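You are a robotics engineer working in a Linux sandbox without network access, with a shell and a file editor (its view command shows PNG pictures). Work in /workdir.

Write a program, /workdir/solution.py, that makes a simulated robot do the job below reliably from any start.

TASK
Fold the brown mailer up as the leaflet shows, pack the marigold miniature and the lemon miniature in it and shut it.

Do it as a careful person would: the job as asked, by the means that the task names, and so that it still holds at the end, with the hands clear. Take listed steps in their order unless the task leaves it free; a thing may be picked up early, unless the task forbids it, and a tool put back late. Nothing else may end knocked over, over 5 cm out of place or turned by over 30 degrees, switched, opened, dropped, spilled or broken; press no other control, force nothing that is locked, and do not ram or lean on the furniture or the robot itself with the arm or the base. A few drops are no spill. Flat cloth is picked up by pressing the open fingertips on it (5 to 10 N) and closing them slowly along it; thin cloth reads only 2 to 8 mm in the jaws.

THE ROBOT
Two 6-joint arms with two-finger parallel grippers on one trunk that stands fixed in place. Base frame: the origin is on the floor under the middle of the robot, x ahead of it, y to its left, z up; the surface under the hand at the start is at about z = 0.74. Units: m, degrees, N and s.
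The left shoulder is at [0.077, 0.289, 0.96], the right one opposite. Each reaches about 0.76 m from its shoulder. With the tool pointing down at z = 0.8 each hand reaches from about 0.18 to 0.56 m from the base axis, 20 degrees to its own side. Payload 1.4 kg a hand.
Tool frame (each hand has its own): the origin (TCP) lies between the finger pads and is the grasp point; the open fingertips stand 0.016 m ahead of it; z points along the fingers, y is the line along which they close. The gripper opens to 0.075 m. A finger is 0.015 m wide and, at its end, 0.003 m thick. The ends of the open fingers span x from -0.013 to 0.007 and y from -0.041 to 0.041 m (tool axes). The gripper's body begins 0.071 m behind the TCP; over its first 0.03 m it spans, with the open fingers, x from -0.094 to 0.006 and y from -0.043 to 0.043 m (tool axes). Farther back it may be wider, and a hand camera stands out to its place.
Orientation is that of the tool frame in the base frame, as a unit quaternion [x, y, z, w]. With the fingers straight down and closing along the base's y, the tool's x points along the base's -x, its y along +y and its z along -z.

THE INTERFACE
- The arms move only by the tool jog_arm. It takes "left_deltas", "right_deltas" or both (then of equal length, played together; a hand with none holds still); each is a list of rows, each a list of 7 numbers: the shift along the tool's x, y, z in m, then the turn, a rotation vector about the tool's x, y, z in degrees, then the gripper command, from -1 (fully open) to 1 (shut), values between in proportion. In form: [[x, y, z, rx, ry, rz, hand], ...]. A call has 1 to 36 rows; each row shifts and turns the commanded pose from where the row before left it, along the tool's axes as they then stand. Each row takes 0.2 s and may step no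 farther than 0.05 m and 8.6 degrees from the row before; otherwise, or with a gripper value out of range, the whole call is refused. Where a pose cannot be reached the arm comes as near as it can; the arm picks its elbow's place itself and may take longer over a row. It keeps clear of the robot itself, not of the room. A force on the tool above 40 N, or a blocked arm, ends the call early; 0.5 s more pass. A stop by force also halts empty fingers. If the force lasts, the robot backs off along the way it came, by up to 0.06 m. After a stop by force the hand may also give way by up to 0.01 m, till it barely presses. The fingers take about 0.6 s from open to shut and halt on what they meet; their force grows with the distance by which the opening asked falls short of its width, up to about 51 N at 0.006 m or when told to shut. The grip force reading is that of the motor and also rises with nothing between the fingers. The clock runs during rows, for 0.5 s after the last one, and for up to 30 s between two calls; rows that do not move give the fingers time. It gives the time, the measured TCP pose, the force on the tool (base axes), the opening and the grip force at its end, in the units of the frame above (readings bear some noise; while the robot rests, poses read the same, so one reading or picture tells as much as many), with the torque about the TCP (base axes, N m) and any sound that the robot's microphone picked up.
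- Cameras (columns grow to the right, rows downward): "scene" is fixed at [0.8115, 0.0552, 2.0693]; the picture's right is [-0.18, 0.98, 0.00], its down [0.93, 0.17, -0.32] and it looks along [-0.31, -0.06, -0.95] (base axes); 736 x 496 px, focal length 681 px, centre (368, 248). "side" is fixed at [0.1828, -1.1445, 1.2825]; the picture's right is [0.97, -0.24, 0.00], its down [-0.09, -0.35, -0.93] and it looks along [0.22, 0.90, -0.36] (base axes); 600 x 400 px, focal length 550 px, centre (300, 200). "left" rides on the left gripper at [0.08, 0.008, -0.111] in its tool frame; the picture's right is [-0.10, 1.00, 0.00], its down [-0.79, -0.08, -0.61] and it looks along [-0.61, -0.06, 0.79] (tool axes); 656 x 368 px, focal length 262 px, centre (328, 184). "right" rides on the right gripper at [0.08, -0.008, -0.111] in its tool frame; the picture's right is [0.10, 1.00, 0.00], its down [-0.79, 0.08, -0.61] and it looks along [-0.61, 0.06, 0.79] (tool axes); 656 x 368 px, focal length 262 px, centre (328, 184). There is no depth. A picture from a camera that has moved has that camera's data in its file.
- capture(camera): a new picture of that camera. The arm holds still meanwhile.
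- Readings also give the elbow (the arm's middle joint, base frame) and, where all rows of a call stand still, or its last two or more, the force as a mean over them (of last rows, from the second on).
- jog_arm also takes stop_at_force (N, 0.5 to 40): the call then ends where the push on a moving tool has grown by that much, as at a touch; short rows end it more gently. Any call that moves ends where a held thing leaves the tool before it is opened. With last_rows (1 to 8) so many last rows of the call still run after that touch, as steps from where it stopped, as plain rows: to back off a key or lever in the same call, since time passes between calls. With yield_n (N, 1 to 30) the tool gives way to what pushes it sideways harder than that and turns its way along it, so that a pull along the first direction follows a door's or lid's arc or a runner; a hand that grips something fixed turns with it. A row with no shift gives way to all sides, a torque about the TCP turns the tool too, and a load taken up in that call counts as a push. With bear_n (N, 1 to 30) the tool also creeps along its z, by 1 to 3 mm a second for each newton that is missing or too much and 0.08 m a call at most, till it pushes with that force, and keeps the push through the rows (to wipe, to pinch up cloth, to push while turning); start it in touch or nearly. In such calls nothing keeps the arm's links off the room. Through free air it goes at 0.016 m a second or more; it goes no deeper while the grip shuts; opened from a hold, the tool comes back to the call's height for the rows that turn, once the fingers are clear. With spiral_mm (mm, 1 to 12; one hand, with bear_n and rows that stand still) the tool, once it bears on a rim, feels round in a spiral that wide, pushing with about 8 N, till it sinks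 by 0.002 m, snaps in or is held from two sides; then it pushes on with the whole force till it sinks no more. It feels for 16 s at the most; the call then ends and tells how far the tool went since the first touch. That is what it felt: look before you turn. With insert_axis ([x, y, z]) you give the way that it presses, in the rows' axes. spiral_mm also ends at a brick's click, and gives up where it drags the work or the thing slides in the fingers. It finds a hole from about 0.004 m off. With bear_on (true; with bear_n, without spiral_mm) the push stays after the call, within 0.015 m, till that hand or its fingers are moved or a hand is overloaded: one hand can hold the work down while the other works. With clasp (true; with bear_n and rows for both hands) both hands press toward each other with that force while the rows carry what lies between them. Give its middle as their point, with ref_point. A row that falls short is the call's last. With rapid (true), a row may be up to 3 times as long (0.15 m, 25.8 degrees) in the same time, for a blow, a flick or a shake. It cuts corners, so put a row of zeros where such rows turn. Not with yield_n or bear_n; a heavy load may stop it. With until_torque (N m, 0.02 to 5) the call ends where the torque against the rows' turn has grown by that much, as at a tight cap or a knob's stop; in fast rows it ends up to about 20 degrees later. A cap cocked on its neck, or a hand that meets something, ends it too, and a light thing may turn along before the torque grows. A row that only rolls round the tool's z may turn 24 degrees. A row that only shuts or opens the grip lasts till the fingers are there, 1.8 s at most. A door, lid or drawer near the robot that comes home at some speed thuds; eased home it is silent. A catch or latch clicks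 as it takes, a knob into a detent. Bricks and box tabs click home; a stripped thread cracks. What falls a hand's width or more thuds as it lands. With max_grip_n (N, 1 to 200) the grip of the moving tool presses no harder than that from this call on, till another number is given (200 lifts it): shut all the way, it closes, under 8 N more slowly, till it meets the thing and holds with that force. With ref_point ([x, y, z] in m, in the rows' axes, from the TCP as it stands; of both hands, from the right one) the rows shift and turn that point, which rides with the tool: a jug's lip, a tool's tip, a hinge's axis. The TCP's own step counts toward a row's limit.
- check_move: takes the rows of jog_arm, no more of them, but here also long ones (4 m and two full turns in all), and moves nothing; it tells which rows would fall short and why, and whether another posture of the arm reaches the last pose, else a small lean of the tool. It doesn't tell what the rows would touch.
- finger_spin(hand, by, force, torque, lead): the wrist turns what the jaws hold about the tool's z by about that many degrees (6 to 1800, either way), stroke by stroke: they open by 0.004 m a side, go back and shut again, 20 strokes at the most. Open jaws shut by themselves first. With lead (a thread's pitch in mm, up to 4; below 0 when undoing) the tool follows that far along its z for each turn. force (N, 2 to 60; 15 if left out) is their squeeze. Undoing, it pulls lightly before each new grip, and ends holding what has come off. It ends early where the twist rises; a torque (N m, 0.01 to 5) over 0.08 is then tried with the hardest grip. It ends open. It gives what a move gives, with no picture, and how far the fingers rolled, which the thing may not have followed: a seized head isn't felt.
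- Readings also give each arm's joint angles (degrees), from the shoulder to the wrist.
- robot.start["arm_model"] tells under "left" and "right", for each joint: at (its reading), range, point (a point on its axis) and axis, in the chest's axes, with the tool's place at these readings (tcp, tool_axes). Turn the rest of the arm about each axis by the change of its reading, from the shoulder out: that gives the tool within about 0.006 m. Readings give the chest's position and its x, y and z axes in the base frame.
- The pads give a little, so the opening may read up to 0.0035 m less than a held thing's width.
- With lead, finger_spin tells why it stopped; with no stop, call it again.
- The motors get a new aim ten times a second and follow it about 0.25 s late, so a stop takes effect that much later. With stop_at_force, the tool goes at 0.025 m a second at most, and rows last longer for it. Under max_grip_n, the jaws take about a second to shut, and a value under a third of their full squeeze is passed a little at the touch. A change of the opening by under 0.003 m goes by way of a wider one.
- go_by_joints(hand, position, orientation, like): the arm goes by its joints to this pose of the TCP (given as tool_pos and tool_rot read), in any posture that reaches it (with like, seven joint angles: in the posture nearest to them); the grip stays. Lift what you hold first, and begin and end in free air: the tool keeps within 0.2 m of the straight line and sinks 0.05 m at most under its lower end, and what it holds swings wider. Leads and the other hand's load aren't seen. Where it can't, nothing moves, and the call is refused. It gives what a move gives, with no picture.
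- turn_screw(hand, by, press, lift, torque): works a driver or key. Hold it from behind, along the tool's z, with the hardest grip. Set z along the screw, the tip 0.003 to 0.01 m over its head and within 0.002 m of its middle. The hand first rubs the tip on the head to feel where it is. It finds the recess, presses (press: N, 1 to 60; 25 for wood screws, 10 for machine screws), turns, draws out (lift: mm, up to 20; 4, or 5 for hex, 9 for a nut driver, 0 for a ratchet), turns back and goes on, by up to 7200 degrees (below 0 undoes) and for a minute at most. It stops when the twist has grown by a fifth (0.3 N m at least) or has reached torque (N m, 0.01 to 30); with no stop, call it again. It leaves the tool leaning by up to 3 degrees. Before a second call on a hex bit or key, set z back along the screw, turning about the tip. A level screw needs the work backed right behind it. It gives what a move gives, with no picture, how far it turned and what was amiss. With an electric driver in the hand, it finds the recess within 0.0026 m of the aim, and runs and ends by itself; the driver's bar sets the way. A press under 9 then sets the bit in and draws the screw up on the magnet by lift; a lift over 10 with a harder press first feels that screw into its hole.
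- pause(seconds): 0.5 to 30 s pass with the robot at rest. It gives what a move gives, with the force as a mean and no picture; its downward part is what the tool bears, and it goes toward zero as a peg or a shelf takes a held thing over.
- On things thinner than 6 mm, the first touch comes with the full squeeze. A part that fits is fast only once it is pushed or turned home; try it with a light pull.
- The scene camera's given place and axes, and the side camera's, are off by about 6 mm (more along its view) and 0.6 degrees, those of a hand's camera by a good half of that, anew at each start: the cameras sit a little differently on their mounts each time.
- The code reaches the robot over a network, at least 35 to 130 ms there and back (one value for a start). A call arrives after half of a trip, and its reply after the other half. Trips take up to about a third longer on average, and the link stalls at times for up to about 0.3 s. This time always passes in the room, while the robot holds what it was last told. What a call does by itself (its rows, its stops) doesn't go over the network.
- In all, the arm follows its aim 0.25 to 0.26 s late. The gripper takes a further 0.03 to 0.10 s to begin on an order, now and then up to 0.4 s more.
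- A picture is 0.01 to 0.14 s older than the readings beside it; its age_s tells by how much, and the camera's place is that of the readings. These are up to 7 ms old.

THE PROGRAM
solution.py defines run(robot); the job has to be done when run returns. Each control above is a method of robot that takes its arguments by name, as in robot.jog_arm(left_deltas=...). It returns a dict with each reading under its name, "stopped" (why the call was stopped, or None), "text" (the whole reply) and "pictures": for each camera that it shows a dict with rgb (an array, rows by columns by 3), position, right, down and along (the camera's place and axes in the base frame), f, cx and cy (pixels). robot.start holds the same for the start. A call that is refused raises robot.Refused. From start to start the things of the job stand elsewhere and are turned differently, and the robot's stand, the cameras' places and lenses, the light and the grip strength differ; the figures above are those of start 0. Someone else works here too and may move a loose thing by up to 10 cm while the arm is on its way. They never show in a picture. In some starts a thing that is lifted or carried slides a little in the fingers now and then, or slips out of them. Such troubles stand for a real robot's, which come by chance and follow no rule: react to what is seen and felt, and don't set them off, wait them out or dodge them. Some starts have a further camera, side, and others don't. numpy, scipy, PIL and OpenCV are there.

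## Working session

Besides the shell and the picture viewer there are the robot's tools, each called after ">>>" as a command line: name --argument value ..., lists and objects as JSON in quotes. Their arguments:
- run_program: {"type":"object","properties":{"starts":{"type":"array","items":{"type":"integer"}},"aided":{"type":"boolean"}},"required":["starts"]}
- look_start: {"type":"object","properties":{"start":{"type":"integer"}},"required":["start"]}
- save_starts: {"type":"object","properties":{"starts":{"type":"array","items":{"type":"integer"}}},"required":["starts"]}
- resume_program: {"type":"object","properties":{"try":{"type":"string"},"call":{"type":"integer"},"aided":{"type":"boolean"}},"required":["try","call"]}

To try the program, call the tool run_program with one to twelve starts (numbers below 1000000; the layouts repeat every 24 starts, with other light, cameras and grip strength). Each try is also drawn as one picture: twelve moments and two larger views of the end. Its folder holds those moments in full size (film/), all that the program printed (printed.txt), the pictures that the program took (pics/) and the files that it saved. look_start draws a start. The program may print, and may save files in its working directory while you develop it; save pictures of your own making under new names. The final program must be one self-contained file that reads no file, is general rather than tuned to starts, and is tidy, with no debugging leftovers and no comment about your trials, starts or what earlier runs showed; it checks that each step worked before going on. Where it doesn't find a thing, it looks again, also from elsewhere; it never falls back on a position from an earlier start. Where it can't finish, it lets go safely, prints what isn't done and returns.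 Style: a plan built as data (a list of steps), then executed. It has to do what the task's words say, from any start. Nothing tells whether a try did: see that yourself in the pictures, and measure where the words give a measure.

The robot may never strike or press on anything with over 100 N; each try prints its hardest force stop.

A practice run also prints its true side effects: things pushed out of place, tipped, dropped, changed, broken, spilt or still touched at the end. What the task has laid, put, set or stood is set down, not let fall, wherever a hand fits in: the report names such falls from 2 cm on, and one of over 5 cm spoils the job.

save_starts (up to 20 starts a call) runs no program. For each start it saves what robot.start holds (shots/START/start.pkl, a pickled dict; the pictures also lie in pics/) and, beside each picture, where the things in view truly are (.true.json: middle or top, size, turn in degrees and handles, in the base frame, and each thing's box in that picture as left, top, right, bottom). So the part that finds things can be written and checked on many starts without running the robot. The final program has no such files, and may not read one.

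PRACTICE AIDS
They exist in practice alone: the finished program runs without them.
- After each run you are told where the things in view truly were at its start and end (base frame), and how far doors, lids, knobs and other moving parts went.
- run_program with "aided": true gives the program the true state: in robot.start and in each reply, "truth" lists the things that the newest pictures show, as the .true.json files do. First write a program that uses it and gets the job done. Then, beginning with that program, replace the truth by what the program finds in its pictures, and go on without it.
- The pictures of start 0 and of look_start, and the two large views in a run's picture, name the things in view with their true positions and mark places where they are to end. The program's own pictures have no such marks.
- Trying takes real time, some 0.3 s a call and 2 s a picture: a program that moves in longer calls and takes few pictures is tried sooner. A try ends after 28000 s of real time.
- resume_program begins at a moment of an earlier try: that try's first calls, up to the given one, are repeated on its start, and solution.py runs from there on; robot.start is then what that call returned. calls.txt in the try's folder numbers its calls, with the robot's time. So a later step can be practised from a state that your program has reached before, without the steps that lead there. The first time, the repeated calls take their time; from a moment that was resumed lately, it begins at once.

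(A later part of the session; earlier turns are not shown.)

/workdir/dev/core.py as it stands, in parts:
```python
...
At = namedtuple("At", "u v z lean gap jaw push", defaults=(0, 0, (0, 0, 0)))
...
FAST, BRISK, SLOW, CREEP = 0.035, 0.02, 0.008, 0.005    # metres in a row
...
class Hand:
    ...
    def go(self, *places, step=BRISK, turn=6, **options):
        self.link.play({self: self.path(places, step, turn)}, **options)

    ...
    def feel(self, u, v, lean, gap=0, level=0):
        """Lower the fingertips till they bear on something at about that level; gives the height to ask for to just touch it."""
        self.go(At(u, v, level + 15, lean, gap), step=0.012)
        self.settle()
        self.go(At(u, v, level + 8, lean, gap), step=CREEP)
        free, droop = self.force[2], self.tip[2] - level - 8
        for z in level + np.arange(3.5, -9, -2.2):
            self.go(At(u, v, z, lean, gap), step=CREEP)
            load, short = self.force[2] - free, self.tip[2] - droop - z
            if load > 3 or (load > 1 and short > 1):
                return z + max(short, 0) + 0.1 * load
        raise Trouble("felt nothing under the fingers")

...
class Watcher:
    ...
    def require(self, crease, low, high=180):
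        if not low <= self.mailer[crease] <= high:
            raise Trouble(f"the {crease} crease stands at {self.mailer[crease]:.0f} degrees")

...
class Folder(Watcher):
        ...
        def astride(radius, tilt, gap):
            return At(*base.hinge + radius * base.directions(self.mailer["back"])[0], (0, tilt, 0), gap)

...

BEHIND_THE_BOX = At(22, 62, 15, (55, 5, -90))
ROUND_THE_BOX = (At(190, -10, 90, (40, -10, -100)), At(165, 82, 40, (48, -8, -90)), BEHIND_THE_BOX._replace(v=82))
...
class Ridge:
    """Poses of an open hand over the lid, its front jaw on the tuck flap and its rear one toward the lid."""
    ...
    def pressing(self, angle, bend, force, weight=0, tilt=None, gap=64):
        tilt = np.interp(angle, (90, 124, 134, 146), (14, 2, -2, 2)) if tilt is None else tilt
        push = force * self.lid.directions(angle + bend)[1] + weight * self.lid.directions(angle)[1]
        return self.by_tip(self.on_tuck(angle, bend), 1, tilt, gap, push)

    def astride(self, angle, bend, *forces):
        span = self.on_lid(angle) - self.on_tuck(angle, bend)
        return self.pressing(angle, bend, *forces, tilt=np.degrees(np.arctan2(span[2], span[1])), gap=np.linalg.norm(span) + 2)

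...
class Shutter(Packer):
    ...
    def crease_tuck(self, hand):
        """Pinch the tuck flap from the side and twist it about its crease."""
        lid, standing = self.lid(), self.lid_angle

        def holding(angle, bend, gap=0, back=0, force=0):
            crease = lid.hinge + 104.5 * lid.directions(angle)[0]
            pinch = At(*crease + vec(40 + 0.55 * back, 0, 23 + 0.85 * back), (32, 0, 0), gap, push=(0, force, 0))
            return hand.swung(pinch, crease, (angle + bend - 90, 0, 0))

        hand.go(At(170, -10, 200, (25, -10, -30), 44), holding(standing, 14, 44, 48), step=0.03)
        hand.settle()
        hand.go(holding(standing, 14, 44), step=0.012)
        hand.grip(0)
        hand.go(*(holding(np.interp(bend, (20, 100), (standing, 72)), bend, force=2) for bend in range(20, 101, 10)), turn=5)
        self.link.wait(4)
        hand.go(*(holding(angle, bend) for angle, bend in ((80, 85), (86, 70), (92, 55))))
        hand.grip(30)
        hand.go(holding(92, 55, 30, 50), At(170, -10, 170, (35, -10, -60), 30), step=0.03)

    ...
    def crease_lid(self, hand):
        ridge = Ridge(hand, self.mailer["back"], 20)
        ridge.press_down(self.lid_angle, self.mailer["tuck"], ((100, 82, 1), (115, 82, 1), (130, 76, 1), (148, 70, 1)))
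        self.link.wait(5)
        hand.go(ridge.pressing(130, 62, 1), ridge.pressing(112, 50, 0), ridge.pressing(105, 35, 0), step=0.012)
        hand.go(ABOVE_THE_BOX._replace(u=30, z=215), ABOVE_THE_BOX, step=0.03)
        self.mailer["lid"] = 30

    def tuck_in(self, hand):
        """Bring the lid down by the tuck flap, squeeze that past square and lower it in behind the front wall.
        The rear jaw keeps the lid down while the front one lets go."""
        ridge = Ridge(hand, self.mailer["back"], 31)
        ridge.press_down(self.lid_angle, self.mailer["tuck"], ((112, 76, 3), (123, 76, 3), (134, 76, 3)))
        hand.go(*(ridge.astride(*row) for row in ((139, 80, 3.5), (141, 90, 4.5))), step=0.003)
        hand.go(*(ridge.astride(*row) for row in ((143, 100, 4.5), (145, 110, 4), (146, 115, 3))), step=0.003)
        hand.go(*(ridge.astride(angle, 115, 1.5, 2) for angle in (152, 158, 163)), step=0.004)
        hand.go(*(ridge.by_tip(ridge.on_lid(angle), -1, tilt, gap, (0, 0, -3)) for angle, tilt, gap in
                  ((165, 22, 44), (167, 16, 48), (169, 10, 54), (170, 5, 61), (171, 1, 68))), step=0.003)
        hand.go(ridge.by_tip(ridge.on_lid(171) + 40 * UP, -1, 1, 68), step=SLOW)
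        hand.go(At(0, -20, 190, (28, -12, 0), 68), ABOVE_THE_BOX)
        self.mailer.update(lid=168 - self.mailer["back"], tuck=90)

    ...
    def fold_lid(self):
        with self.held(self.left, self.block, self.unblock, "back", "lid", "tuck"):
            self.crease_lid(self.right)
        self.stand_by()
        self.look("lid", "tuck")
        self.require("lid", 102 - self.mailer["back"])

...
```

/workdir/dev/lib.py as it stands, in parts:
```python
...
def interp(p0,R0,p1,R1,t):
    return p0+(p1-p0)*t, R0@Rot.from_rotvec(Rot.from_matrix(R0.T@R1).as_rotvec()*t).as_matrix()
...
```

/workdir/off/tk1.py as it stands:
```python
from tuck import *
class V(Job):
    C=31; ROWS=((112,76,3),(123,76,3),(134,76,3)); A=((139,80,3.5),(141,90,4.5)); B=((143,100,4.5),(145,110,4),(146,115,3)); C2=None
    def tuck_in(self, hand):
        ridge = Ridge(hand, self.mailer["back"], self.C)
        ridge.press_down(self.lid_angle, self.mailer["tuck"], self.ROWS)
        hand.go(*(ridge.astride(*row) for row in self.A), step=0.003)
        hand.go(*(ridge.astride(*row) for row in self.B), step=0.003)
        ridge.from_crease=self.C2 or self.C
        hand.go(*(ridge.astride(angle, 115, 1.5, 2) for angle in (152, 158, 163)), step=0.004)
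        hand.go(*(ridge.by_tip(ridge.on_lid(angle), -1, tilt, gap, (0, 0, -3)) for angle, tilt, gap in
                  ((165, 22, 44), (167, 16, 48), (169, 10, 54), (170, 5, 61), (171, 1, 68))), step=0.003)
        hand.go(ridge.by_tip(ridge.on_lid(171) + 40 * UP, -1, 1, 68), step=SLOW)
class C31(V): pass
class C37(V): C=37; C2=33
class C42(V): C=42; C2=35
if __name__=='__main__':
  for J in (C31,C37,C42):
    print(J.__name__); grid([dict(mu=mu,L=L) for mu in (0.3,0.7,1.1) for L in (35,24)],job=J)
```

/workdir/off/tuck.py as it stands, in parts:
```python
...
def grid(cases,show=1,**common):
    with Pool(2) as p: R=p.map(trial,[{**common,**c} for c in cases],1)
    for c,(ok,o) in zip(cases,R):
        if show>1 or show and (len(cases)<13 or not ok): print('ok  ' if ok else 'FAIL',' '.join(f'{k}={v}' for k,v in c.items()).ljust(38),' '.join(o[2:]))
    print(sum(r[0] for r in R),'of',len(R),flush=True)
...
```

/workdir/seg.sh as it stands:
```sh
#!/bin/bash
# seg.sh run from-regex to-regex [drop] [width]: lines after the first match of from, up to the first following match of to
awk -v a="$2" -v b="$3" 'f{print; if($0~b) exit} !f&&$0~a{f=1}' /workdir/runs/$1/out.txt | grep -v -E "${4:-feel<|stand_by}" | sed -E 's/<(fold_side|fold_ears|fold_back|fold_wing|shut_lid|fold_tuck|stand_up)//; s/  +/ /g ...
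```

```bash
cd /workdir/off; cat > tk4.py <<'E'
from tk1 import *
class Lazy(C37): ROWS=((112,62,1.5),(123,65,2),(134,72,2.5)); A=((140,80,3),(144,90,4)); B=((146,100,4.5),(148,110,4),(149,115,3))
class Eager(C37): ROWS=((112,68,3),(123,74,3),(131,80,3.5)); A=((135,86,4),(137,94,4.5)); B=((140,102,4.5),(143,110,4),(146,115,3))
CASES=[dict(mu=0.6,dv=dv,dz=dz,lv=lv) for dv,dz,lv in ((-6,-2,0),(6,2,0),(0,0,0),(0,0,7))]
if __name__=='__main__':
  for J,T in ((C37,57),(C37,63),(Lazy,57),(Eager,57)):
    print(J.__name__,T); grid(CASES,job=J,T=T,L=27)
E
time python tk4.py
```

```text
C37 57
ok   mu=0.6 dv=-6 dz=-2 lv=0                110/ 60 +0 140/ 65 +1 149/ 79 +1 156/ 95 +0 169/ 91 +0 169/ 88 +0 169/ 89 +0
FAIL mu=0.6 dv=6 dz=2 lv=0                  107/ 57 +0 142/ 58 +1 156/ 58 +0 170/ 57 +2 182/-11 +1 172/ 29 +1 151/ 30 +1
FAIL mu=0.6 dv=0 dz=0 lv=0                  109/ 57 +0 142/ 61 +1 153/ 68 +0 160/ 79 +1 163/ 87 +1 169/ 59 +2 142/ 58 +2
FAIL mu=0.6 dv=0 dz=0 lv=7                  109/ 57 +0 142/ 61 +1 152/ 67 +8 161/ 78 +8 162/ 87 +8 170/ 58 +8 141/ 58 +8
1 of 4
C37 63
ok   mu=0.6 dv=-6 dz=-2 lv=0                109/ 66 +0 136/ 75 +1 142/ 93 +1 147/108 +0 163/111 +0 166/ 95 +0
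ok   mu=0.6 dv=6 dz=2 lv=0                  138/ 71 +1 147/ 87 +1 158/105 +2 169/101 +2 168/ 87 +2
ok   mu=0.6 dv=0 dz=0 lv=0                  109/ 63 +0 137/ 73 +1 144/ 91 +1 151/109 +0 164/107 +0 167/ 90 +0 166/ 90 +0
ok   mu=0.6 dv=0 dz=0 lv=7                  109/ 63 +0 137/ 73 +1 146/ 85 +8 152/101 +7 165/100 +7 166/ 91 +7 166/ 92 +7
4 of 4
Lazy 57
ok   mu=0.6 dv=-6 dz=-2 lv=0                110/ 60 +0 137/ 68 +1 147/ 88 +1 153/103 +0 166/103 +1 167/ 90 +0
ok   mu=0.6 dv=6 dz=2 lv=0                  107/ 57 +0 136/ 67 +1 149/ 84 +1 160/104 +1 171/ 96 +2 170/ 86 +1
ok   mu=0.6 dv=0 dz=0 lv=0                  109/ 57 +0 137/ 67 +1 149/ 85 +0 156/104 +1 168/ 99 +1 168/ 87 +1 168/ 88 +0
ok   mu=0.6 dv=0 dz=0 lv=7                  109/ 57 +0 137/ 67 +1 149/ 81 +8 155/ 97 +8 167/ 91 +8 167/ 88 +7 167/ 89 +7
4 of 4
Eager 57
ok   mu=0.6 dv=-6 dz=-2 lv=0                110/ 60 +0 136/ 71 +1 142/ 87 +1 152/ 99 +0 167/ 99 +1 168/ 89 +0
FAIL mu=0.6 dv=6 dz=2 lv=0                  107/ 57 +0 138/ 66 +1 149/ 75 +1 159/ 79 +1 162/ 86 +2 167/ 59 +3 141/ 59 +3
ok   mu=0.6 dv=0 dz=0 lv=0                  109/ 57 +0 137/ 69 +1 145/ 82 +1 158/ 96 +1 171/ 89 +1 170/ 86 +1
ok   mu=0.6 dv=0 dz=0 lv=7                  109/ 57 +0 137/ 68 +2 146/ 77 +8 156/ 87 +8 166/ 91 +8 166/ 87 +8
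3 of 4
real	2m22.539s
user	3m43.481s
sys	0m0.367s
```

```bash
cd /workdir/off; cat > tk5.py <<'E'
from tk4 import *
class Lazier(C37): ROWS=((112,58,1),(124,60,1.5),(136,67,2)); A=((142,78,2.5),(146,90,3.5)); B=((148,100,4),(149,110,4),(150,115,3))
CASES=[dict(mu=0.4,dv=dv,dz=dz,lv=lv) for dv,dz,lv in ((-5,-2,0),(5,2,0),(0,0,5))]+[dict(mu=1.2,dv=dv,dz=dz,lv=lv) for dv,dz,lv in ((-7,-2,0),(9,3,0),(0,0,7))]
if __name__=='__main__':
  for J,T in ((Lazy,60),(Lazier,60)):
    print(J.__name__,T); grid(CASES,job=J,T=T,L=26)
E
time python tk5.py; cd ..; for s in 54 63; do echo "-- $s"; ./seg.sh 076_start$s "^== .*2 set_aside" "Trouble" "stand_by" 170 | tail -14; done
```

```text
Lazy 60
ok   mu=0.4 dv=-5 dz=-2 lv=0                110/ 61 +0 138/ 67 +1 150/ 84 +1 153/103 +1 169/ 97 +1 169/ 90 +0
FAIL mu=0.4 dv=5 dz=2 lv=0                  106/ 60 +0 140/ 60 +1 160/ 60 +1 176/ 44 +1 168/ 46 +1 146/ 47 +1
FAIL mu=0.4 dv=0 dz=0 lv=5                  108/ 60 +0 139/ 63 +1 155/ 71 +6 163/ 74 +6 160/ 91 +6 168/ 62 +6 140/ 61 +6
ok   mu=1.2 dv=-7 dz=-2 lv=0                107/ 68 -1 130/ 79 -1 145/ 89 +1 149/107 +0 164/104 +0 166/ 89 +0 166/ 89 -0
ok   mu=1.2 dv=9 dz=3 lv=0                  132/ 76 +0 142/ 98 +0 150/120 +1 164/112 +1 167/ 87 +1 167/ 88 +1
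ok   mu=1.2 dv=0 dz=0 lv=7                  107/ 63 +0 132/ 77 -0 143/ 92 +8 147/109 +7 163/106 +7 165/ 90 +7
4 of 6
Lazier 60
ok   mu=0.4 dv=-5 dz=-2 lv=0                110/ 61 +0 139/ 65 +0 149/ 87 +1 151/107 +1 167/104 +0 168/ 92 +0
FAIL mu=0.4 dv=5 dz=2 lv=0                  106/ 60 +0 139/ 63 +1 158/ 69 +1 166/ 67 +1 162/ 88 +1 166/ 62 +1 140/ 62 +1
ok   mu=0.4 dv=0 dz=0 lv=5                  108/ 60 +0 138/ 65 +1 151/ 81 +6 155/100 +6 168/ 95 +6 168/ 90 +6
ok   mu=1.2 dv=-7 dz=-2 lv=0                107/ 68 -1 132/ 75 -1 147/ 88 +1 151/106 +0 165/103 +1 166/ 88 +0 166/ 89 -0
ok   mu=1.2 dv=9 dz=3 lv=0                  133/ 73 +1 144/ 98 +0 151/120 +1 164/113 +1 167/ 88 +1
ok   mu=1.2 dv=0 dz=0 lv=7                  107/ 63 +0 133/ 74 -0 145/ 90 +8 148/108 +7 163/105 +7 165/ 89 +7 165/ 90 +7
5 of 6
-- 54
[71 120s] feel<hold_down: l(3 93 13.4) F(6 0 4)
[72 121s] feel<hold_down: l(-2 92 8.4) F(6 1 2)
[73 122s] feel<hold_down: l(-2 91 4.1) F(6 1 4)
[74 122s] feel<hold_down: l(-3 92 2.1) F(4 1 3)
[75 123s] feel<hold_down: l(-3 91 1.4) F(3 0 4)
[76 125s] hold_down: l(-3 92 -2.0) F(-3 1 14)
 look 0.92 err -1.4 0.6 -0.2 
[80 127s] lift_edge<lift_base: r(29 -126 27.8) F(-7 -4 1)
[81 128s] feel<lift_edge: r(28 -126 13.2) F(-1 -1 3)
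[82 129s] feel<lift_edge: r(22 -124 6.0) F(8 4 -2)
[83 130s] feel<lift_edge: r(22 -123 2.3) F(-7 -5 2)
[84 132s] lift_edge<lift_base: r(32 -74 1.4) F(3 -1 6)
[85 135s] lift_edge<lift_base: r(30 -82 1.5) F(-1 -1 2)
Trouble in trying to fold the back wall: the finger did not meet the flap's edge
-- 63
[94 146s] feel<hold_down: r(-1 93 7.3) F(6 1 3)
[95 147s] feel<hold_down: r(-2 93 3.3) F(4 0 4)
[96 148s] feel<hold_down: r(-3 93 2.9) F(5 1 5)
[97 150s] hold_down: r(-3 96 0.1) F(4 -3 13)
 look 0.82 err 1.1 1.0 -0.8 
[101 152s] lift_edge<lift_base: l(23 -122 25.9) F(-6 -4 1)
[102 153s] feel<lift_edge: l(23 -121 10.9) F(0 0 2)
[103 153s] feel<lift_edge: l(22 -123 7.0) F(1 -0 2)
[104 154s] feel<lift_edge: l(23 -123 3.1) F(-1 -1 3)
[105 155s] feel<lift_edge: l(23 -123 1.1) F(-3 -1 3)
[106 156s] feel<lift_edge: l(23 -122 -0.6) F(-1 -0 4)
[107 158s] lift_edge<lift_base: l(26 -88 0.9) F(-6 -8 6)
[108 161s] lift_edge<lift_base: l(26 -87 0.6) F(6 1 8)
Trouble in trying to fold the back wall: the finger did not meet the flap's edge
real	1m50.695s
user	2m47.241s
sys	0m0.366s
```

```bash
cd /workdir; cat src/5_fold.py
```

```text
# ---------------------------------------------------------------- folding

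class Flap:
    """Fingertip places on a panel that lies toward `out` from its hinge when flat."""

    def __init__(self, hinge, out, height=0):
        self.hinge, self.out = vec(*hinge, height), vec(*out, 0)

    def directions(self, angle):
        c, s = cos_sin(angle)
        return self.out * c + UP * s, UP * c - self.out * s

    def behind(self, angle, radius, lean, force=0):
        along, onward = self.directions(angle)
        return At(*self.hinge + radius * along - 3 * onward, lean, push=force * onward)

    def on_edge(self, angle, radius, start, lean, force):
        """On the flap's edge, which the fingertip met at the given start, pressing toward the hinge."""
        along, onward = self.directions(angle)
        return At(*start + radius * (along - self.out), lean, push=1.5 * (angle > 0) * onward - force * along)


DRAG_SPOTS = (((176, 0), (-176, 0)), ((112, 78), (-112, -78)), ((-112, 78), (112, -78)),
              ((60, 170), (-50, -80)), ((-60, 170), (50, -80)), ((0, 170), (0, -76)))
ON_BACK_WALL = (0, 92, (0, 48, 0))
ON_LID = (0, 196, (0, 40, 0))
OVER_THE_WALL = At(24, 130, 195, (0, 26, 0), 75)
ON_FLAP = (166, 0, (30, 0, 0), 75)
INSIDE = (42, -7, (12, -32, -90))
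ASTRIDE_WALL = (0, -26, -90)
ON_SIDE_WALL = At(88.5, -28, 30, (0, -36, -90))

# The ear's angle and the lean of the finger that pushes it there
EAR_SWEEPS = {
    "back": ((-20, 32, 8, 210), (10, 32, 8, 210), (35, 40, -8, 225), (60, 40, -24, 225),
             (80, 40, -32, 225), (100, 40, -32, 225), (125, 32, -32, 212), (152, 24, -32, 200)),
    "front": ((-20, 0, -40, 210), (10, 8, -40, 210), (35, 16, -40, 210), (60, 24, -32, 210),
              (80, 32, -24, 210), (100, 32, -16, 210), (125, 32, -8, 210), (152, 32, 0, 210)),
}

# The side flap's angle, the fingertip's distance from its hinge and the finger's lean
BY_THE_INNER_WALL = ((6, 103, 40, 0), (14, 98, 40, 0), (27, 92, 42, 0), (45, 90, 44, -5), (65, 88, 44, -10), (88, 80, 42, -14))
BY_THE_OUTER_WALL = ((6, 103, 40, 0), (12, 70, 48, 0), (25, 46, 50, 0), (50, 44, 48, -5), (70, 46, 46, -10), (88, 46, 42, -14))


class Folder(Watcher):
    def __init__(self, robot):
        super().__init__(robot)
        self.locked = set()

    @property
    def lid_hand(self):
        return self.left if self.mailer.axes[1, 1] > 0 else self.right

    def drag_blank(self, goal):
        """Press two fingers on the blank and slide it toward a place, by a turn of 50 degrees at most."""
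        mailer = self.mailer
        turn, shift = np.clip(1.1 * wrap(goal["yaw"] - mailer["yaw"]), -50, 50), goal.centre - mailer.centre
        pairs = np.array([[(*spot, 0) for spot in pair[::k]] for pair in DRAG_SPOTS for k in (1, -1)]) / 1000
        pair = max(pairs, key=lambda pair: (yawed(mailer["yaw"] + turn / 2) @ unit(pair[0] - pair[1]))[1])

        def spot(hand, t):
            return mailer.centre + shift * t + yawed(mailer["yaw"] + turn * t) @ pair[self.hands.index(hand)]

        def place(hand, t, z, press=0, pull=0):
            return hand.upright(spot(hand, t) + UP * z / 1000, pull * unit(spot(hand, t + 0.01) - spot(hand, t)) - press * UP)

        self.together({hand: [place(hand, 0, 60), place(hand, 0, 12)] for hand in self.hands}, step=FAST)
        for hand in self.hands:
            hand.settle()
        self.together({hand: [place(hand, 0, 1), place(hand, 0, 1, 7)] for hand in self.hands}, step=CREEP)
        self.together({hand: [place(hand, t, 1, 7, 3) for t in np.linspace(0, 1, 9)] for hand in self.hands}, step=0.004)
        self.together({hand: [hand.upright(hand.fingertips), hand.upright(hand.fingertips + 0.06 * UP)] for hand in self.hands}, step=SLOW)
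        mailer.update(x=goal["x"], y=goal["y"], yaw=wrap(mailer["yaw"] + 0.9 * turn))
        self.rest()

    @property
    def sideways(self):
        return Frame(x=0.39, y=-0.01, yaw=0) if wrap(self.mailer["yaw"] + 90) > 0 else Frame(x=0.39, y=0.01, yaw=180)

    def lay_sideways(self):
        self.look()
        goal = self.sideways
        for _ in range(6):
            if self.mailer.near(goal, 0.015, 5):
                return
            self.drag_blank(goal)
            self.look()
        raise Trouble("the blank does not slide into place")

    def lift_edge(self, hand, flap, radius, heading, rows):
        """Press the flat of the finger on a flat flap's edge and raise the flap by friction. The rows give
        the flap's angle, the finger's lean over it and the force."""
        def lean(tilt):
            return (*-tilt * flap.out[:2], heading)

        edge = flap.hinge + (radius + 2) * flap.out
        hand.go(At(*edge + 14 * flap.out + 30 * UP, lean(10)), step=0.03)
        edge[2] = hand.feel(*(edge + 14 * flap.out)[:2], lean(10)) - 0.6
        hand.go(At(*edge + 2 * flap.out, lean(10)), flap.on_edge(0, radius, edge, lean(10), 10), step=CREEP)
        hand.go(*(flap.on_edge(0, radius, edge, lean(10), force) for force in (2, rows[0][2])), step=CREEP)
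        miss = (hand.tip - edge) @ flap.out + 2
        if abs(miss) > 8:
            raise Trouble("the finger did not meet the flap's edge")
        edge += min(miss, 0) * flap.out
        hand.go(*(flap.on_edge(angle, radius, edge, lean(tilt), force) for angle, tilt, force in rows), step=0.006)
        self.link.wait(3)
        hand.go(flap.on_edge(rows[-1][0] - 6, radius, edge, lean(0), 1), At(*edge + 14 * flap.out + 85 * UP, lean(-8)),
                At(*edge + 30 * flap.out + 55 * UP, lean(-22)), step=0.012)

    def lift_base(self, hand):
        """Raise the base by the front wall's edge, so that a finger fits under it."""
        self.lift_edge(hand, Flap((22, 53.5), (0, -1)), 160.2, 180,
                       ((1, 10, 7), (2, 10, 7), (3.5, 10, 7), (6, 10, 7), (15, 10, 7), (27, 6, 7), (46, 0, 5.5)))

    def crease_back(self, hand, holder):
        """Fold the base over onto the lid, far enough for the crease to stay square."""
        base = Flap((-10, 53.5), (0, -1))

        def sweep(*rows, step):
            hand.go(*(base.behind(angle, radius, (0, -tilt, 180), force) for angle, radius, tilt, force in rows), step=step)

        hand.go(At(-10, -130, 22, (0, -38, 180)), At(-10, -115, 18, (0, -40, 180)))
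        hand.settle()
        hand.go(At(-10, -84, 16, (0, -40, 180)), step=0.012)
        sweep((20, 133, 40, 1), (40, 130, 40, 1), (55, 128, 40, 2), (85, 128, 40, 2), (100, 128, 38, 2), (122, 128, 32, 2), step=0.012)
        self.link.wait(5)
        sweep((102, 128, 36, 0), (82, 128, 40, 0), (62, 128, 42, 0), (52, 120, 46, 0), step=BRISK)
        holder.ease_off()
        holder.go(At(0, 110, 22, ON_BACK_WALL[2]), At(0, 196, 22, ON_LID[2]))
        holder.hold_down(*ON_LID, force=14)
        sweep((50, 78, 50, 0), (70, 60, 48, 1), (90, 54, 44, 2), (110, 52, 38, 3), (125, 52, 32, 4), (140, 52, 26, 5), step=SLOW)
        sweep((152, 52, 22, 8), step=0.004)
        self.link.wait(5)
        sweep((135, 52, 26, 0), (120, 54, 32, 0), (100, 60, 42, 0), (75, 68, 48, 0), (60, 108, 42, 0), step=0.015)
        holder.ease_off()
        self.mailer["back"] = 83

    def fold_back(self):
        if self.mailer["back"] > 72:
            return
        if self.mailer["back"] < 5:
            self.lay_sideways()
        holder, hand = self.lid_hand, self.other(self.lid_hand)
        self.together({hand: [At(22, -150, 90, (0, 10, 180))],
                       holder: [At(0, 150, 110, ON_BACK_WALL[2]), At(0, 92, 35, ON_BACK_WALL[2])]}, step=FAST)
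        holder.hold_down(*ON_BACK_WALL)
        self.look("back", "front")
        if abs(holder.tip - holder.held[:3]).max() > 15:
            raise Trouble("the mailer has moved")
        self.raise_until("front", 28, lambda: self.lift_base(hand), lambda: self.look("back", "front"))
        self.crease_back(hand, holder)
        self.together({holder: [At(24, 200, 120, (0, 30, 0)), OVER_THE_WALL],
                       hand: [At(0, -100, 130, (0, -30, 180)), At(0, -220, 150, (0, -10, 180))]}, step=0.03)
        self.look("back", "front")
        self.require("back", 72)

    def slide_to(self, hand, hold, goal):
        frames = [self.mailer.toward(goal, t) for t in np.linspace(0, 1, 10)]
        hand.go(*(hand.pose_at(hold, frame) for frame in frames[1:]), step=0.012, turn=5, carrying=True)
        self.mailer.update(goal)

    def carry_home(self, hand, hold):
        """With the front wall pinched: slide the mailer to its place, its lid away from the robot, and let go."""
        kick = 0.02 if self.mailer["front"] < 70 else 0    # a wall that springs back from the jaws pushes the mailer away
        self.slide_to(hand, hold._replace(z=hold.z + 3), Frame(HOME, x=HOME["x"] - kick))
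        hand.go(hold._replace(z=hold.z + 1))
        hand.grip(75)
        hand.go(At(24, -65, 80, (0, 0, 0), 75))
        self.mailer.update(HOME)
        self.stand_by()

    def tip_back(self):
        """Pinch the front wall of the lying mailer and tip it back onto its base."""
        hand, base = self.lid_hand, Flap((24, 53.5), (0, -1))

        def astride(radius, tilt, gap):
            return At(*base.hinge + radius * base.directions(self.mailer["back"])[0], (0, tilt, 0), gap)

        def holding(angle, tilt, force=0, height=0):
            along = base.directions(angle)[0]
            return At(*base.hinge + 107 * along + up_the_wall * vec(0, *cos_sin(90 - tilt)) + height * UP, (0, tilt, 0), push=-force * along)

        hand.go(OVER_THE_WALL, astride(190, 24, 75), step=0.03)
        hand.settle()
        hand.go(astride(160, 20, 75), astride(128, 14, 75), step=0.012)
        hand.grip(0)
        hand.check_pinch()
        hand.settle()
        up_the_wall = hand.tip[2] - 106
        hand.go(holding(85, 12, 3), holding(70, 8, 3), holding(55, 6, 2), holding(40, 4, 1), holding(25, 3), holding(10, 3),
                holding(0, 3, height=3), step=0.01, carrying=True)
        self.mailer.update(lying=0, front=52, back=72)
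        self.carry_home(hand, holding(0, 3))

    def pinch_wall(self, hand):
        above = ON_SIDE_WALL._replace(v=-32, z=78, gap=28)
        hand.go(At(170, -35, 100, (12, -30, -90), 28), above, step=0.03)
        hand.settle()
        hand.go(ON_SIDE_WALL._replace(gap=28), step=0.012)
        hand.grip(0)
        hand.go(ON_SIDE_WALL._replace(push=(0, 0, -6)))

    def leave_wall(self, hand):
        hand.go(ON_SIDE_WALL)
        hand.grip(28)
        hand.go(ON_SIDE_WALL._replace(v=-32, z=78, gap=28), At(170, -35, 100, (12, -30, -90), 28))

    def fetch_by_front(self):
        hold = At(24, -54 - 20 * cos_sin(self.mailer["front"])[0], 32, (0, 3, 0))
        hand = max(self.hands, key=lambda hand: hand.margin(hold))
        hand.go(At(170, -85, 105, (15, -10, -10), 70), hold._replace(z=90, gap=70), step=0.03)
        hand.settle()
        hand.go(hold._replace(gap=70), step=0.012)
        hand.grip(0)
        hand.check_pinch()
        self.carry_home(hand, hold._replace(v=-54))

    def fetch_by_side(self):
        hand = max((getattr(self, side) for side in sorted(self.locked)), key=lambda hand: hand.margin(ON_SIDE_WALL))
        self.pinch_wall(hand)
        hand.check_pinch()
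        self.slide_to(hand, ON_SIDE_WALL, HOME)
        self.leave_wall(hand)
        self.stand_by()

    def face_mailer(self, *creases, within=0.025):
        """Stand by and look; if the mailer has strayed, fetch it back, by a locked wall once it has one."""
        self.stand_by()
        self.look(*creases)
        if not self.mailer.near(HOME, within, 8):
            (self.fetch_by_side if self.locked else self.fetch_by_front)()
            self.look("front", *creases)

    def stand_up(self):
        if self.mailer["lying"]:
            self.tip_back()
        self.face_mailer("back", "lid", "front", within=0.012)
        self.require("back", 60)

    def hold_flap(self, hand):
        hand.go(At(200, -20, 100, *ON_FLAP[2:]), At(*ON_FLAP[:2], 35, *ON_FLAP[2:]), step=FAST)
        hand.hold_down(*ON_FLAP, force=20)

    def leave_flap(self, hand):
        hand.ease_off()
        hand.go(At(200, -20, 100, *ON_FLAP[2:]), At(200, -30, 100, (25, -10, -60)))

    def hold_inside(self, hand):
        lean = INSIDE[2]
        hand.go(At(170, -30, 100, lean), At(42, -28, 80, lean), At(42, -14, 22, lean), step=0.025)
        hand.hold_down(*INSIDE)

    def leave_inside(self, hand):
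        lean = INSIDE[2]
        hand.ease_off()
        hand.go(At(42, -14, 22, lean), At(42, -28, 80, lean), At(170, -30, 100, lean))

    def crease_front(self, hand):
        wall = Flap((20, -53.5), (0, -1))

        def sweep(*rows, step):
            hand.go(*(wall.behind(angle, radius, (8, -tilt, 0), force) for angle, radius, tilt, force in rows), step=step)

        hand.go(At(120, -100, 100, (15, -10, -15)), At(20, -115, 60, (8, -12, 0)), At(20, -112, 24, (8, -14, 0)), step=FAST)
        hand.settle()
        sweep((35, 42, 14, 0), (60, 40, 14, 3), (90, 40, 14, 4), (115, 40, 14, 4), (135, 40, 12, 5), step=SLOW)
        sweep((150, 40, 10, 7), step=0.004)
        self.link.wait(5)
        sweep((135, 38, 12, 0), (110, 38, 14, 0), (85, 40, 14, 0), (65, 44, 14, 0), (65, 85, 10, 0), step=0.012)
        hand.go(At(170, -60, 100, (25, -8, -60)), step=FAST)

    def fold_front(self):
        with self.held(self.left, self.hold_flap, self.leave_flap, "front"):
            self.crease_front(self.right)
        self.face_mailer("back", "lid", "front", within=0.012)
        self.require("front", 76)

    def fold_ear(self, hand, which):
        """Sweep an ear round with the very tip of the finger, low down, where it does not tip its wall."""
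        side = 1 if which == "back" else -1

        def behind(angle, lean_u, lean_v, heading, force=0):
            c, s = cos_sin(angle)
            back = vec(s, side * c, 0)
            corners = 1000 * block((-7, 6), (-3, 3), (0,)) @ attitude(lean_u, lean_v, heading).T
            place = (vec(88.3, side * 53.5, 10 + 3 * max(s, 0) - corners[:, 2].min()) + np.interp(angle, (55, 152), (30, 34)) * vec(c, -side * s, 0)
                     + (0.75 - (corners @ back).min()) * back)
            return At(*place, (lean_u, lean_v, heading), push=-force * back)

        sweep = EAR_SWEEPS[which]
        lean = sweep[0][1:]
        if which == "back":
            hand.go(At(190, 30, 70, lean), At(175, 80, 40, lean), At(160, 84, 14, lean), step=0.025)
            hand.settle()
            hand.go(At(122, 84, 12, lean), step=0.012)
        else:
            hand.go(At(175, -30, 60, (20, -25, 212)), At(165, -66, 50, lean), At(130, -80, 30, (6, -32, 210)), At(118, -80, 14, (2, -36, 210)), step=0.025)
            hand.settle()
        hand.go(*(behind(*row, 2 * (row[0] > 0)) for row in sweep[:6]), step=0.007, turn=4)
        hand.go(*(behind(*row, 2) for row in sweep[6:]), step=CREEP)
        self.link.wait(4)
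        hand.go(*(behind(*row) for row in sweep[6:3:-1]), step=SLOW)
        hand.go(At(150, 10 if which == "back" else -25, 35, sweep[4][1:]))

    def fold_ears(self, side):
        hand = getattr(self, side)
        ears = {which: f"{side} {which} ear" for which in ("back", "front")}
        with self.held(self.other(hand), self.hold_inside, self.leave_inside, "back", "lid", "front", *ears.values()):
            self.nudge_back(hand)
            for which, ear in ears.items():
                if self.mailer[ear] < 70:
                    self.fold_ear(hand, which)
        self.face_mailer("back", "lid", "front", *ears.values(), within=0.014)
        for ear in ears.values():
            self.require(ear, 70, 115)

    def nudge_back(self, hand):
        """The back wall stays where it is pushed within some degrees: push it upright by the wing."""
        lean = (48, -6, -88)
        hand.go(At(200, 20, 90, (40, -4, -100)), At(185, 112, 95, lean), At(104, 112, 95, lean), step=0.025)
        hand.settle()
        hand.go(At(104, 42, 100, lean), step=0.01)
        hand.go(At(104, 75, 100, lean), At(190, 75, 95, lean), At(200, 20, 90, (35, -4, -110)))

    def nudge_front(self, hand):
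        lean = (32, -18, 205)
        hand.go(At(170, -50, 70, lean), At(125, -90, 50, lean), At(72, -88, 38, lean), step=0.025)
        hand.go(At(72, -52, 38, lean), step=SLOW)
        hand.go(At(72, -80, 40, lean), At(130, -85, 60, lean), At(190, -30, 90, (30, -10, -100)))

    def lift_side(self, hand):
        """Raise the side flap by its edge, so that a finger fits under it."""
        hand.go(At(230, 0, 80, (10, 0, -90)), step=0.03)
        self.lift_edge(hand, Flap((90.8, 0), (1, 0)), 111.2, -90,
                       ((1.5, 10, 6), (3, 10, 6), (5, 10, 6), (9, 10, 6), (20, 10, 5), (35, 5, 4), (47, 0, 3)))

    def raise_side(self, hand, sweep):
        """Slide a finger along the table under the side flap and sweep that upright."""
        flap, lean = Flap((90.8, -9), (1, 0)), (40, 0, -90)

        def behind(rows, force):
            return [flap.behind(angle, radius, (lean_u, lean_v, -90), force * (angle > 20)) for angle, radius, lean_u, lean_v in rows]

        hand.go(At(220, -9, 40, lean), step=0.03)
        hand.go(At(198, -9, hand.feel(218, -9, lean) + 2, lean), *behind(sweep[:2], 0), step=SLOW)
        hand.go(*behind(sweep[2:], 1), step=0.012)
        self.link.wait(4)
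        hand.go(*behind(sweep[-2:1:-1], 0))

    def roll_side(self, hand):
        """Roll the inner wall over the ears with the inner jaw, near its edge; the outer jaw backs the wall."""
        def inner_jaw(outer, bend, radius, lean_u, lean_v, gap=60, force=0):
            wall = Flap((90.8, -9), (1, 0))
            knee = wall.hinge + 54.8 * wall.directions(outer)[0] + 4.6 * wall.directions(outer + bend / 2)[0]
            along, onward = wall.directions(outer + bend)
            return At(*knee + radius * along - 3 * onward, (lean_u, lean_v, -90), gap, 1, force * onward)

        hand.go(inner_jaw(30, 10, 42, 42, -4))
        hand.grip(60)
        hand.settle()
        hand.go(*(inner_jaw(*row, force=1) for row in ((50, 12, 42, 44, -8), (70, 14, 42, 44, -12), (88, 16, 43, 42, -16))), step=0.01)
        hand.go(*(inner_jaw(90, *row, force=2) for row in ((35, 43, 36, -22), (55, 42, 30, -24))), step=0.006)
        hand.go(*(inner_jaw(90, *row, force=2) for row in ((75, 41, 22, -26), (90, 40, 16, -26, 56))), step=0.006)
        hand.go(*(inner_jaw(90, bend, 39, lean, -26, gap, 1) for bend, lean, gap in
                  ((102, 12, 50), (114, 8, 45), (124, 5, 40), (133, 2, 36))), step=0.004)
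        hand.go(*(inner_jaw(90, bend, 39, 0, -26, gap, 1) for bend, gap in ((141, 32), (148, 28), (155, 24), (161, 20))), step=0.004)
        hand.go(*(At(92.5 - gap / 2, -9, 16, ASTRIDE_WALL, gap) for gap in (16, 12, 9)))

    def lock_side(self, hand):
        """Squeeze the doubled wall shut, then slide a light grip down it till its tabs click into their slots."""
        astride, clicks = At(88.5, -9, 18, ASTRIDE_WALL), self.link.clicks
        for squeeze in (7, 10, 5):
            hand.go(astride._replace(gap=11))
            hand.grip(0, max_grip_n=30)
            hand.go(astride, astride._replace(z=8, push=(0, 0, -1.5 * squeeze)), step=0.003, max_grip_n=squeeze)
            hand.go(astride._replace(z=8), step=SLOW)
            hand.grip(11, max_grip_n=200)
            if self.link.clicks > clicks:
                break
        hand.grip(24)
        hand.go(At(88, -40, 80, ASTRIDE_WALL, 24), At(170, -40, 110, (20, -15, -90), 24))

    def fold_side(self, side):
        hand, mailer = getattr(self, side), self.mailer
        outer, top, inner = creases = [f"{side} {panel}" for panel in ("outer", "top", "inner")]

        def look():
            self.stand_by(hand)
            self.look("back", "lid", outer, top)

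        if side not in self.locked:
            with self.held(self.other(hand), self.hold_inside, self.leave_inside, "back", "lid", "front", *creases):
                if not self.locked:    # a locked wall keeps the back and the front upright
                    self.nudge_back(hand)
                    self.nudge_front(hand)
                self.raise_until(inner, 11, lambda: self.lift_side(hand), look)
                self.raise_until(inner, 45, lambda: self.raise_side(hand, BY_THE_INNER_WALL), look)
                self.raise_until(outer, 32, lambda: self.raise_side(hand, BY_THE_OUTER_WALL), look)
                clicks = self.link.clicks
                self.roll_side(hand)
                self.lock_side(hand)
                if self.link.clicks == clicks:
                    raise Trouble("the tabs did not click into their slots")
                self.locked.add(side)
                mailer.update(dict.fromkeys(creases, 90))
        self.face_mailer("back", "lid", "front", outer)
        self.require(outer, 80)
```

```bash
cd /workdir; cat off/reach.py | head -30; for s in 49 50 52 54 55 56 59 62 63 68 69 71; do echo -n "$s: "; grep -E "crease_tuck" runs/076_start$s/out.txt | grep -oE " (L|T)=-?[0-9]+|^\[" | tr -d '\n' | sed 's/\[/ |/g'; grep -E '^== .*(fold_tuck|fold_lid)' runs/076_start$s/out.txt | grep -oE ' (B|L|T)=-?[0-9]+' | tr -d '\n'; echo; done; cat src/4_watch.py
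```

```text
"joint margins of every move, over logged calibrations and box offsets"
import sys; sys.path.insert(0,'/workdir/off')
from replay import *
import collections,itertools
cals=[[e for e in dbg.loadlog(f'073_start{s}') if e['control']=='cal'][0] for s in (0,1,2,3,5,7,9,10,15,16)]
worst,reach,shelf=(collections.defaultdict(list) for _ in range(3)); BODY=np.vstack([*HAND_PARTS,block((75,100),(-14,14),(-105,-132))]); state={}
def line():
    f=sys._getframe(); o=[]
    while f:
        if f.f_code.co_filename.endswith('core.py') and f.f_code.co_name not in('play','go','together','sweep','<genexpr>','<listcomp>','grip','hold_down','ease_off'): o.append(f'{f.f_code.co_name}:{f.f_lineno}')
        f=f.f_back
    return o[0]
def play(self,paths,**k):
    for h,poses in paths.items():
        Q=np.array([h.joints_for(p) for p in poses]); M=np.minimum(Q-LIMITS[:,0],LIMITS[:,1]-Q); i,j=np.unravel_index(M.argmin(),M.shape)
        worst[line()].append((M.min(),f'q{j+1}={Q[i,j]:.0f} row{i+1}/{len(poses)} {h.name} {state["tag"]}'))
        def far(p):
            R=p.axes; w=p.position-h.shift-R@LINKS[5]-vec(0.06,h.sign*0.3,0.96); l=yawed(-np.degrees(np.arctan2(w[1],w[0])))@R; c,s_=cos_sin(np.degrees(np.arctan2(l[0,2],l[2,2]))); return 1000*(0.5085-np.hypot(np.hypot(*w[:2])-0.02-0.0733*s_,w[2]-0.0733*c))
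        F=[far(p) for p in poses]; reach[line()].append((min(F),f'row{np.argmin(F)+1}/{len(poses)} {h.name} {state["tag"]}'))
        C=[1000*np.maximum(X_[:,0]-0.18,X_[:,2]-0.89).min() for p in poses for X_ in [BODY@p.axes.T+p.position]]; shelf[line()].append((min(C),f'row{np.argmin(C)+1}/{len(poses)} {h.name} {state["tag"]}')); h.wanted=poses[-1]; h.gap=poses[-1].gap
Link.play=play; Link.wait=lambda *a:0; Hand.settle=Hand.check_pinch=lambda s:0; Hand.pose=property(lambda s:s.__dict__.get('wanted') or Pose(vec(0.3,0.4*s.sign,0.95),attitude(0,0,180),0))
def feel(s,u,v,lean,gap=0,level=0): s.go(At(u,v,level,lean,gap)); return level
Hand.feel=feel
Watcher.look=lambda *a,**k:0; Watcher.require=lambda *a:0; Watcher.raise_until=lambda s,p,h,m,l:(m(),l()); Hand.withdraw=lambda s:0; Packer.check_hold=Packer.locate=lambda *a,**k:0
def audit(offs,stages):
    for c,(dx,dy,dyaw) in itertools.product(range(len(cals)),offs):
        j=job_of(cals[c]); state['tag']=f'cal{c} {dx,dy,dyaw}'
        for st,ang in stages:
            j.mailer.update(Mailer({dbg.LONG[k]:v for k,v in ang.items()}),x=X+dx/1000,y=dy/1000,yaw=-90+dyaw)
            for h in j.hands: h.wanted=h.pose_at(STANDBY,HOME)
49:  | | | T=13 | L=-10 T=99 | | L=10 T=54 | L=1 | B=84 L=-4 T=54 B=86 L=34 T=56
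50:  | | | T=14 | L=-13 T=102 | | L=7 T=57 | L=1 | B=85 L=-5 T=57 B=86 L=34 T=58
52:  | | | T=15 | L=-13 T=101 | | L=7 T=57 | L=1 | B=85 L=-4 T=56 B=86 L=30 T=58
54:  | | | T=12 | L=-12 T=99 | | L=8 T=53 | L=1 | B=86 L=-5 T=53 B=87 L=29 T=56
55:  | | | T=16 | L=-15 T=103 | | L=5 T=59 | L=-0 | B=84 L=-6 T=58 B=85 L=33 T=58
56:  | | | T=14 | L=-13 T=101 | | L=8 T=55 | L=1 | B=85 L=-5 T=55 B=85 L=31 T=57
59:  | | | T=16 | L=-13 T=100 | | L=8 T=56 | L=1 | B=84 L=-4 T=56 B=85 L=34 T=57
62:  | | | T=13 | L=-14 T=100 | | L=7 T=54 | L=1 | B=87 L=-6 T=54 B=87 L=32 T=57
63:  | | | T=12 | L=-13 T=99 | | L=8 T=53 | L=1 | B=87 L=-6 T=53 B=87 L=33 T=56
68:  | | | T=16 | L=-14 T=102 | | L=7 T=56 | L=1 | B=85 L=-4 T=56 B=86 L=32 T=58
69:  | | | T=14 | L=-13 T=100 | | L=8 T=56 | L=1 | B=85 L=-4 T=55 B=85 L=36 T=57
71:  | | | T=14 | L=-12 T=99 | | L=9 T=54 | L=1 | B=85 L=-5 T=54 B=85 L=34 T=57


# ---------------------------------------------------------------- knowing where things are

HOME = Frame(x=0.415, y=0, yaw=-90)
SURVEY = (At(110, -40, 90, (10, 10, 15)), At(150, -50, 130, (-20, 0, 15)), At(170, -30, 120, (-10, -50, 300)),
          At(70, -70, 90, (50, -10, 270)), At(90, 0, 80, (0, -10, 270)), At(150, -70, 90, (50, 10, 195)),
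          At(60, -50, 120, (30, -40, 225)), At(0, -10, 100, (-20, -30, 240)), At(70, 0, 130, (50, 10, 180)))
REST = At(400, -120, 215, (0, 0, 270))
TUCKED_IN = At(120, -115, 215, (0, 0, 270))
STANDBY = At(210, -20, 115, (26, -10, -90))


class Watcher:
    """The robot with its hands and cameras, and what it knows of the mailer."""

    def __init__(self, robot):
        self.link, self.mailer = Link(robot), Mailer()
        self.left, self.right = self.hands = [Hand(self.link, name, self.mailer) for name in ("left", "right")]
        self.fixed = {name: None for name in ("scene", "side") if name in robot.start["pictures"]}
        self.calibrated = False

    def other(self, hand):
        return self.right if hand is self.left else self.left

    def together(self, moves, step=BRISK, **options):
        self.link.play({hand: hand.path(places, step) for hand, places in moves.items()}, **options)

    def rest(self, place=REST):
        self.together({hand: [hand.pose_at(place, HOME)] for hand in self.hands}, step=FAST)

    def stand_by(self, *hands):
        self.together({hand: [hand.pose_at(STANDBY, HOME)] for hand in hands or self.hands}, step=0.03)

    def view(self, camera):
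        view = View(self.link.call("capture", camera=camera)["pictures"][camera])
        if self.fixed.get(camera):
            view.place(*self.fixed[camera], 0.03, 0.0003)
        for hand in self.hands:
            if hand.name == camera:
                position, axes = hand.reading
                view.mounted = axes.T @ (view.position - position), axes.T @ view.axes
                view.place(*camera_of(hand, hand.joints, view.mounted, hand.offsets, hand.shift, hand.mount), 0.2, 0.001)
            view.hide(solids_of(hand, hand.name == camera))
        return view

    def find_blank(self):
        for place in (REST, TUCKED_IN):
            self.rest(place)
            view = self.view("scene")
            share, found = read_mailer([view], find_shape(view, self.mailer), ())
            if share > 0.5:
                self.mailer.update(found, lying=1)
                return view
        raise Trouble("found no flat mailer")

    def survey(self, hand):
        """Calibrate an arm by looking at the flat blank in several postures."""
        sightings = []
        for place in SURVEY:
            hand.go(hand.pose_at(place, HOME), step=FAST)
            view = self.view(hand.name)
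            view.place(*view.nominal, 5, 0.02)
            share, information = aim_camera(view, self.mailer, (14, 6, 6, 3)[min(len(sightings), 3)])
            if share > 0.55:
                noise = np.linalg.inv(information + 1e-6 * np.eye(6)) + np.diag(vec(0.12, 0.12, 0.12, 0.0005, 0.0005, 0.0005) ** 2)
                sightings.append((hand.joints, view.mounted, view.position, view.axes, np.linalg.cholesky(np.linalg.inv(noise)).T / 1.5))
                calibrate(hand, sightings)
                hand.wanted = hand.pose
        hand.go(hand.pose_at(REST, HOME), step=FAST)
        if len(sightings) < 6:
            raise Trouble(f"the {hand.name} camera made out too little of the mailer")
        share, seen = read_mailer([self.view("scene")], self.mailer, ())
        if share < 0.5 or not seen.near(self.mailer, 0.003, 1):
            raise Trouble("the mailer was moved meanwhile")

    def calibrate_all(self):
        self.fixed = dict.fromkeys(self.fixed)
        for hand in self.hands:
            hand.forget_calibration()
        view = self.find_blank()
        self.rest()
        view.place(*view.nominal, 0.6, vec(0.006, 0.006, 0.012))
        fit_mailer([view], self.mailer, {}, (5, 4, 3, 3))
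        self.fixed["scene"] = view.position, view.axes
        if "side" in self.fixed:
            view = self.view("side")
            view.place(*view.nominal, 0.8, vec(0.02, 0.02, 0.008))
            aim_camera(view, self.mailer, 2.5)
            self.fixed["side"] = view.position, view.axes
        for hand in self.hands:
            self.survey(hand)
        self.calibrated = True

    def views(self):
        """Pictures from the fixed cameras and from the hands that are well above the table."""
        return [self.view(camera) for camera in (*self.fixed, *(hand.name for hand in self.hands if hand.tip[2] > 50))]

    def look(self, *creases):
        """Measure the mailer's place and the named creases; where it does not fit as expected, search for it."""
        share, found = search_mailer(self.views(), self.mailer, creases)
        if share < 0.5:
            raise Trouble("the mailer is not to be made out")
        self.mailer.update(found)

    @contextmanager
    def held(self, hand, take, leave, *creases):
        """One hand holds the mailer while the other works; after a trouble, that one is drawn out first."""
        taken_at = Frame(self.mailer)
        take(hand)
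        try:
            self.look(*creases)
            if not self.mailer.near(taken_at, 0.015, 7):
                raise Trouble("the mailer has moved")
            yield
        except Trouble:
            self.other(hand).withdraw()
            raise
        finally:
            with hand.working_in(taken_at):
                leave(hand)

    def require(self, crease, low, high=180):
        if not low <= self.mailer[crease] <= high:
            raise Trouble(f"the {crease} crease stands at {self.mailer[crease]:.0f} degrees")

    def raise_until(self, panel, height, move, look):
        """Repeat a move till a panel is seen to stand so high."""
        for _ in range(3):
            if self.mailer.height(panel) < height:
                move()
                look()
        if self.mailer.height(panel) < height:
            raise Trouble(f"the {panel} panel does not stay up")
```

```bash
cd /workdir; rm -rf /tmp/src_076; cp -r src /tmp/src_076; python - <<'E'
import re
p='src/7_lid.py'; s=open(p).read()
def rep(a,b):
    global s
    assert s.count(a)==1,a; s=s.replace(a,b)
rep("BEHIND_THE_BOX = At(22, 62, 15,","BEHIND_THE_BOX = At(22, 57, 15,")
rep("np.interp(bend, (20, 100), (standing, 72)), bend, force=2) for bend in range(20, 101, 10))","np.interp(bend, (20, 103), (standing, 70)), bend, force=2) for bend in np.linspace(20, 103, 9))")
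rep("((100, 82, 1), (115, 82, 1), (130, 76, 1), (148, 70, 1))","((100, 82, 1), (115, 80, 1), (133, 74, 1))")
rep("ridge.pressing(130, 62, 1), ridge.pressing(112, 50, 0), ridge.pressing(105, 35, 0)","ridge.pressing(122, 62, 1), ridge.pressing(108, 50, 0), ridge.pressing(100, 35, 0)")
rep('self.mailer["lid"] = 30','self.mailer["lid"] = 25')
rep('Ridge(hand, self.mailer["back"], 31)','Ridge(hand, self.mailer["back"], 36)')
rep("((112, 76, 3), (123, 76, 3), (134, 76, 3))","((112, 58, 1), (124, 61, 1.5), (136, 68, 2))")
rep("""        hand.go(*(ridge.astride(*row) for row in ((139, 80, 3.5), (141, 90, 4.5))), step=0.003)
        hand.go(*(ridge.astride(*row) for row in ((143, 100, 4.5), (145, 110, 4), (146, 115, 3))), step=0.003)
        hand.go(*(ridge.astride(angle, 115, 1.5, 2) for angle in (152, 158, 163)), step=0.004)
""","""        hand.go(*(ridge.astride(*row) for row in ((142, 78, 2.5), (145, 90, 3.5), (147, 100, 4), (148, 110, 4), (149, 114, 3))), step=0.003)
        ridge.from_crease = 33
        hand.go(*(ridge.astride(angle, 114, 1.5, 2) for angle in (153, 158, 163)), step=0.004)
""")
rep('self.require("lid", 102 - self.mailer["back"])','self.require("lid", 98 - self.mailer["back"])')
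open(p,'w').write(s)
p='src/1_arm.py'; s=open(p).read()
rep("self.go(At(u, v, level + 8, lean, gap), step=CREEP)","self.go(At(u, v, level + 12.5, lean, gap), At(u, v, level + 8, lean, gap), step=CREEP)")
open(p,'w').write(s)
E
python build.py; cp solution.py dev/probe.py; cp dev/core.py solution.py; cd off; cat > tk6.py <<'E'
from tuck import *
if __name__=='__main__':
    grid([dict(mu=1.0,L=-3,T=57,steps=('crease_lid','tuck_in')),dict(mu=0.6,L=-3,T=57,steps=('crease_lid','tuck_in')),dict(mu=1.0,L=52,T=57),dict(mu=1.0,L=26,T=58,lv=-3)])
E
timeout 100 python tk6.py
```

```text
ok   mu=1.0 L=-3 T=57 steps=('crease_lid', 'tuck_in')  83/ 59 +0 133/ 74 +0 134/ 74 -0 110/ 59 -0 107/ 59 -0 | 106/ 59 -0 105/ 66 -0 131/ 77 -0 146/111 -0 162/109 +0 165/ 89 -0 165/ 89 -1
ok   mu=0.6 L=-3 T=57 steps=('crease_lid', 'tuck_in')  83/ 57 +0 138/ 57 +0 140/ 57 +0 115/ 57 +0 112/ 57 +0 | 111/ 57 -0 112/ 59 -0 136/ 67 +0 150/105 -0 165/103 -0 166/ 90 -1
ok   mu=1.0 L=52 T=57                       137/ 57 -0 153/103 +0 167/102 +0 169/ 86 -0
ok   mu=1.0 L=26 T=58 lv=-3                 108/ 60 +0 135/ 71 +0 149/110 -0 163/109 -0 167/ 87 -0 167/ 88 -0 167/ 87 -0
4 of 4
```

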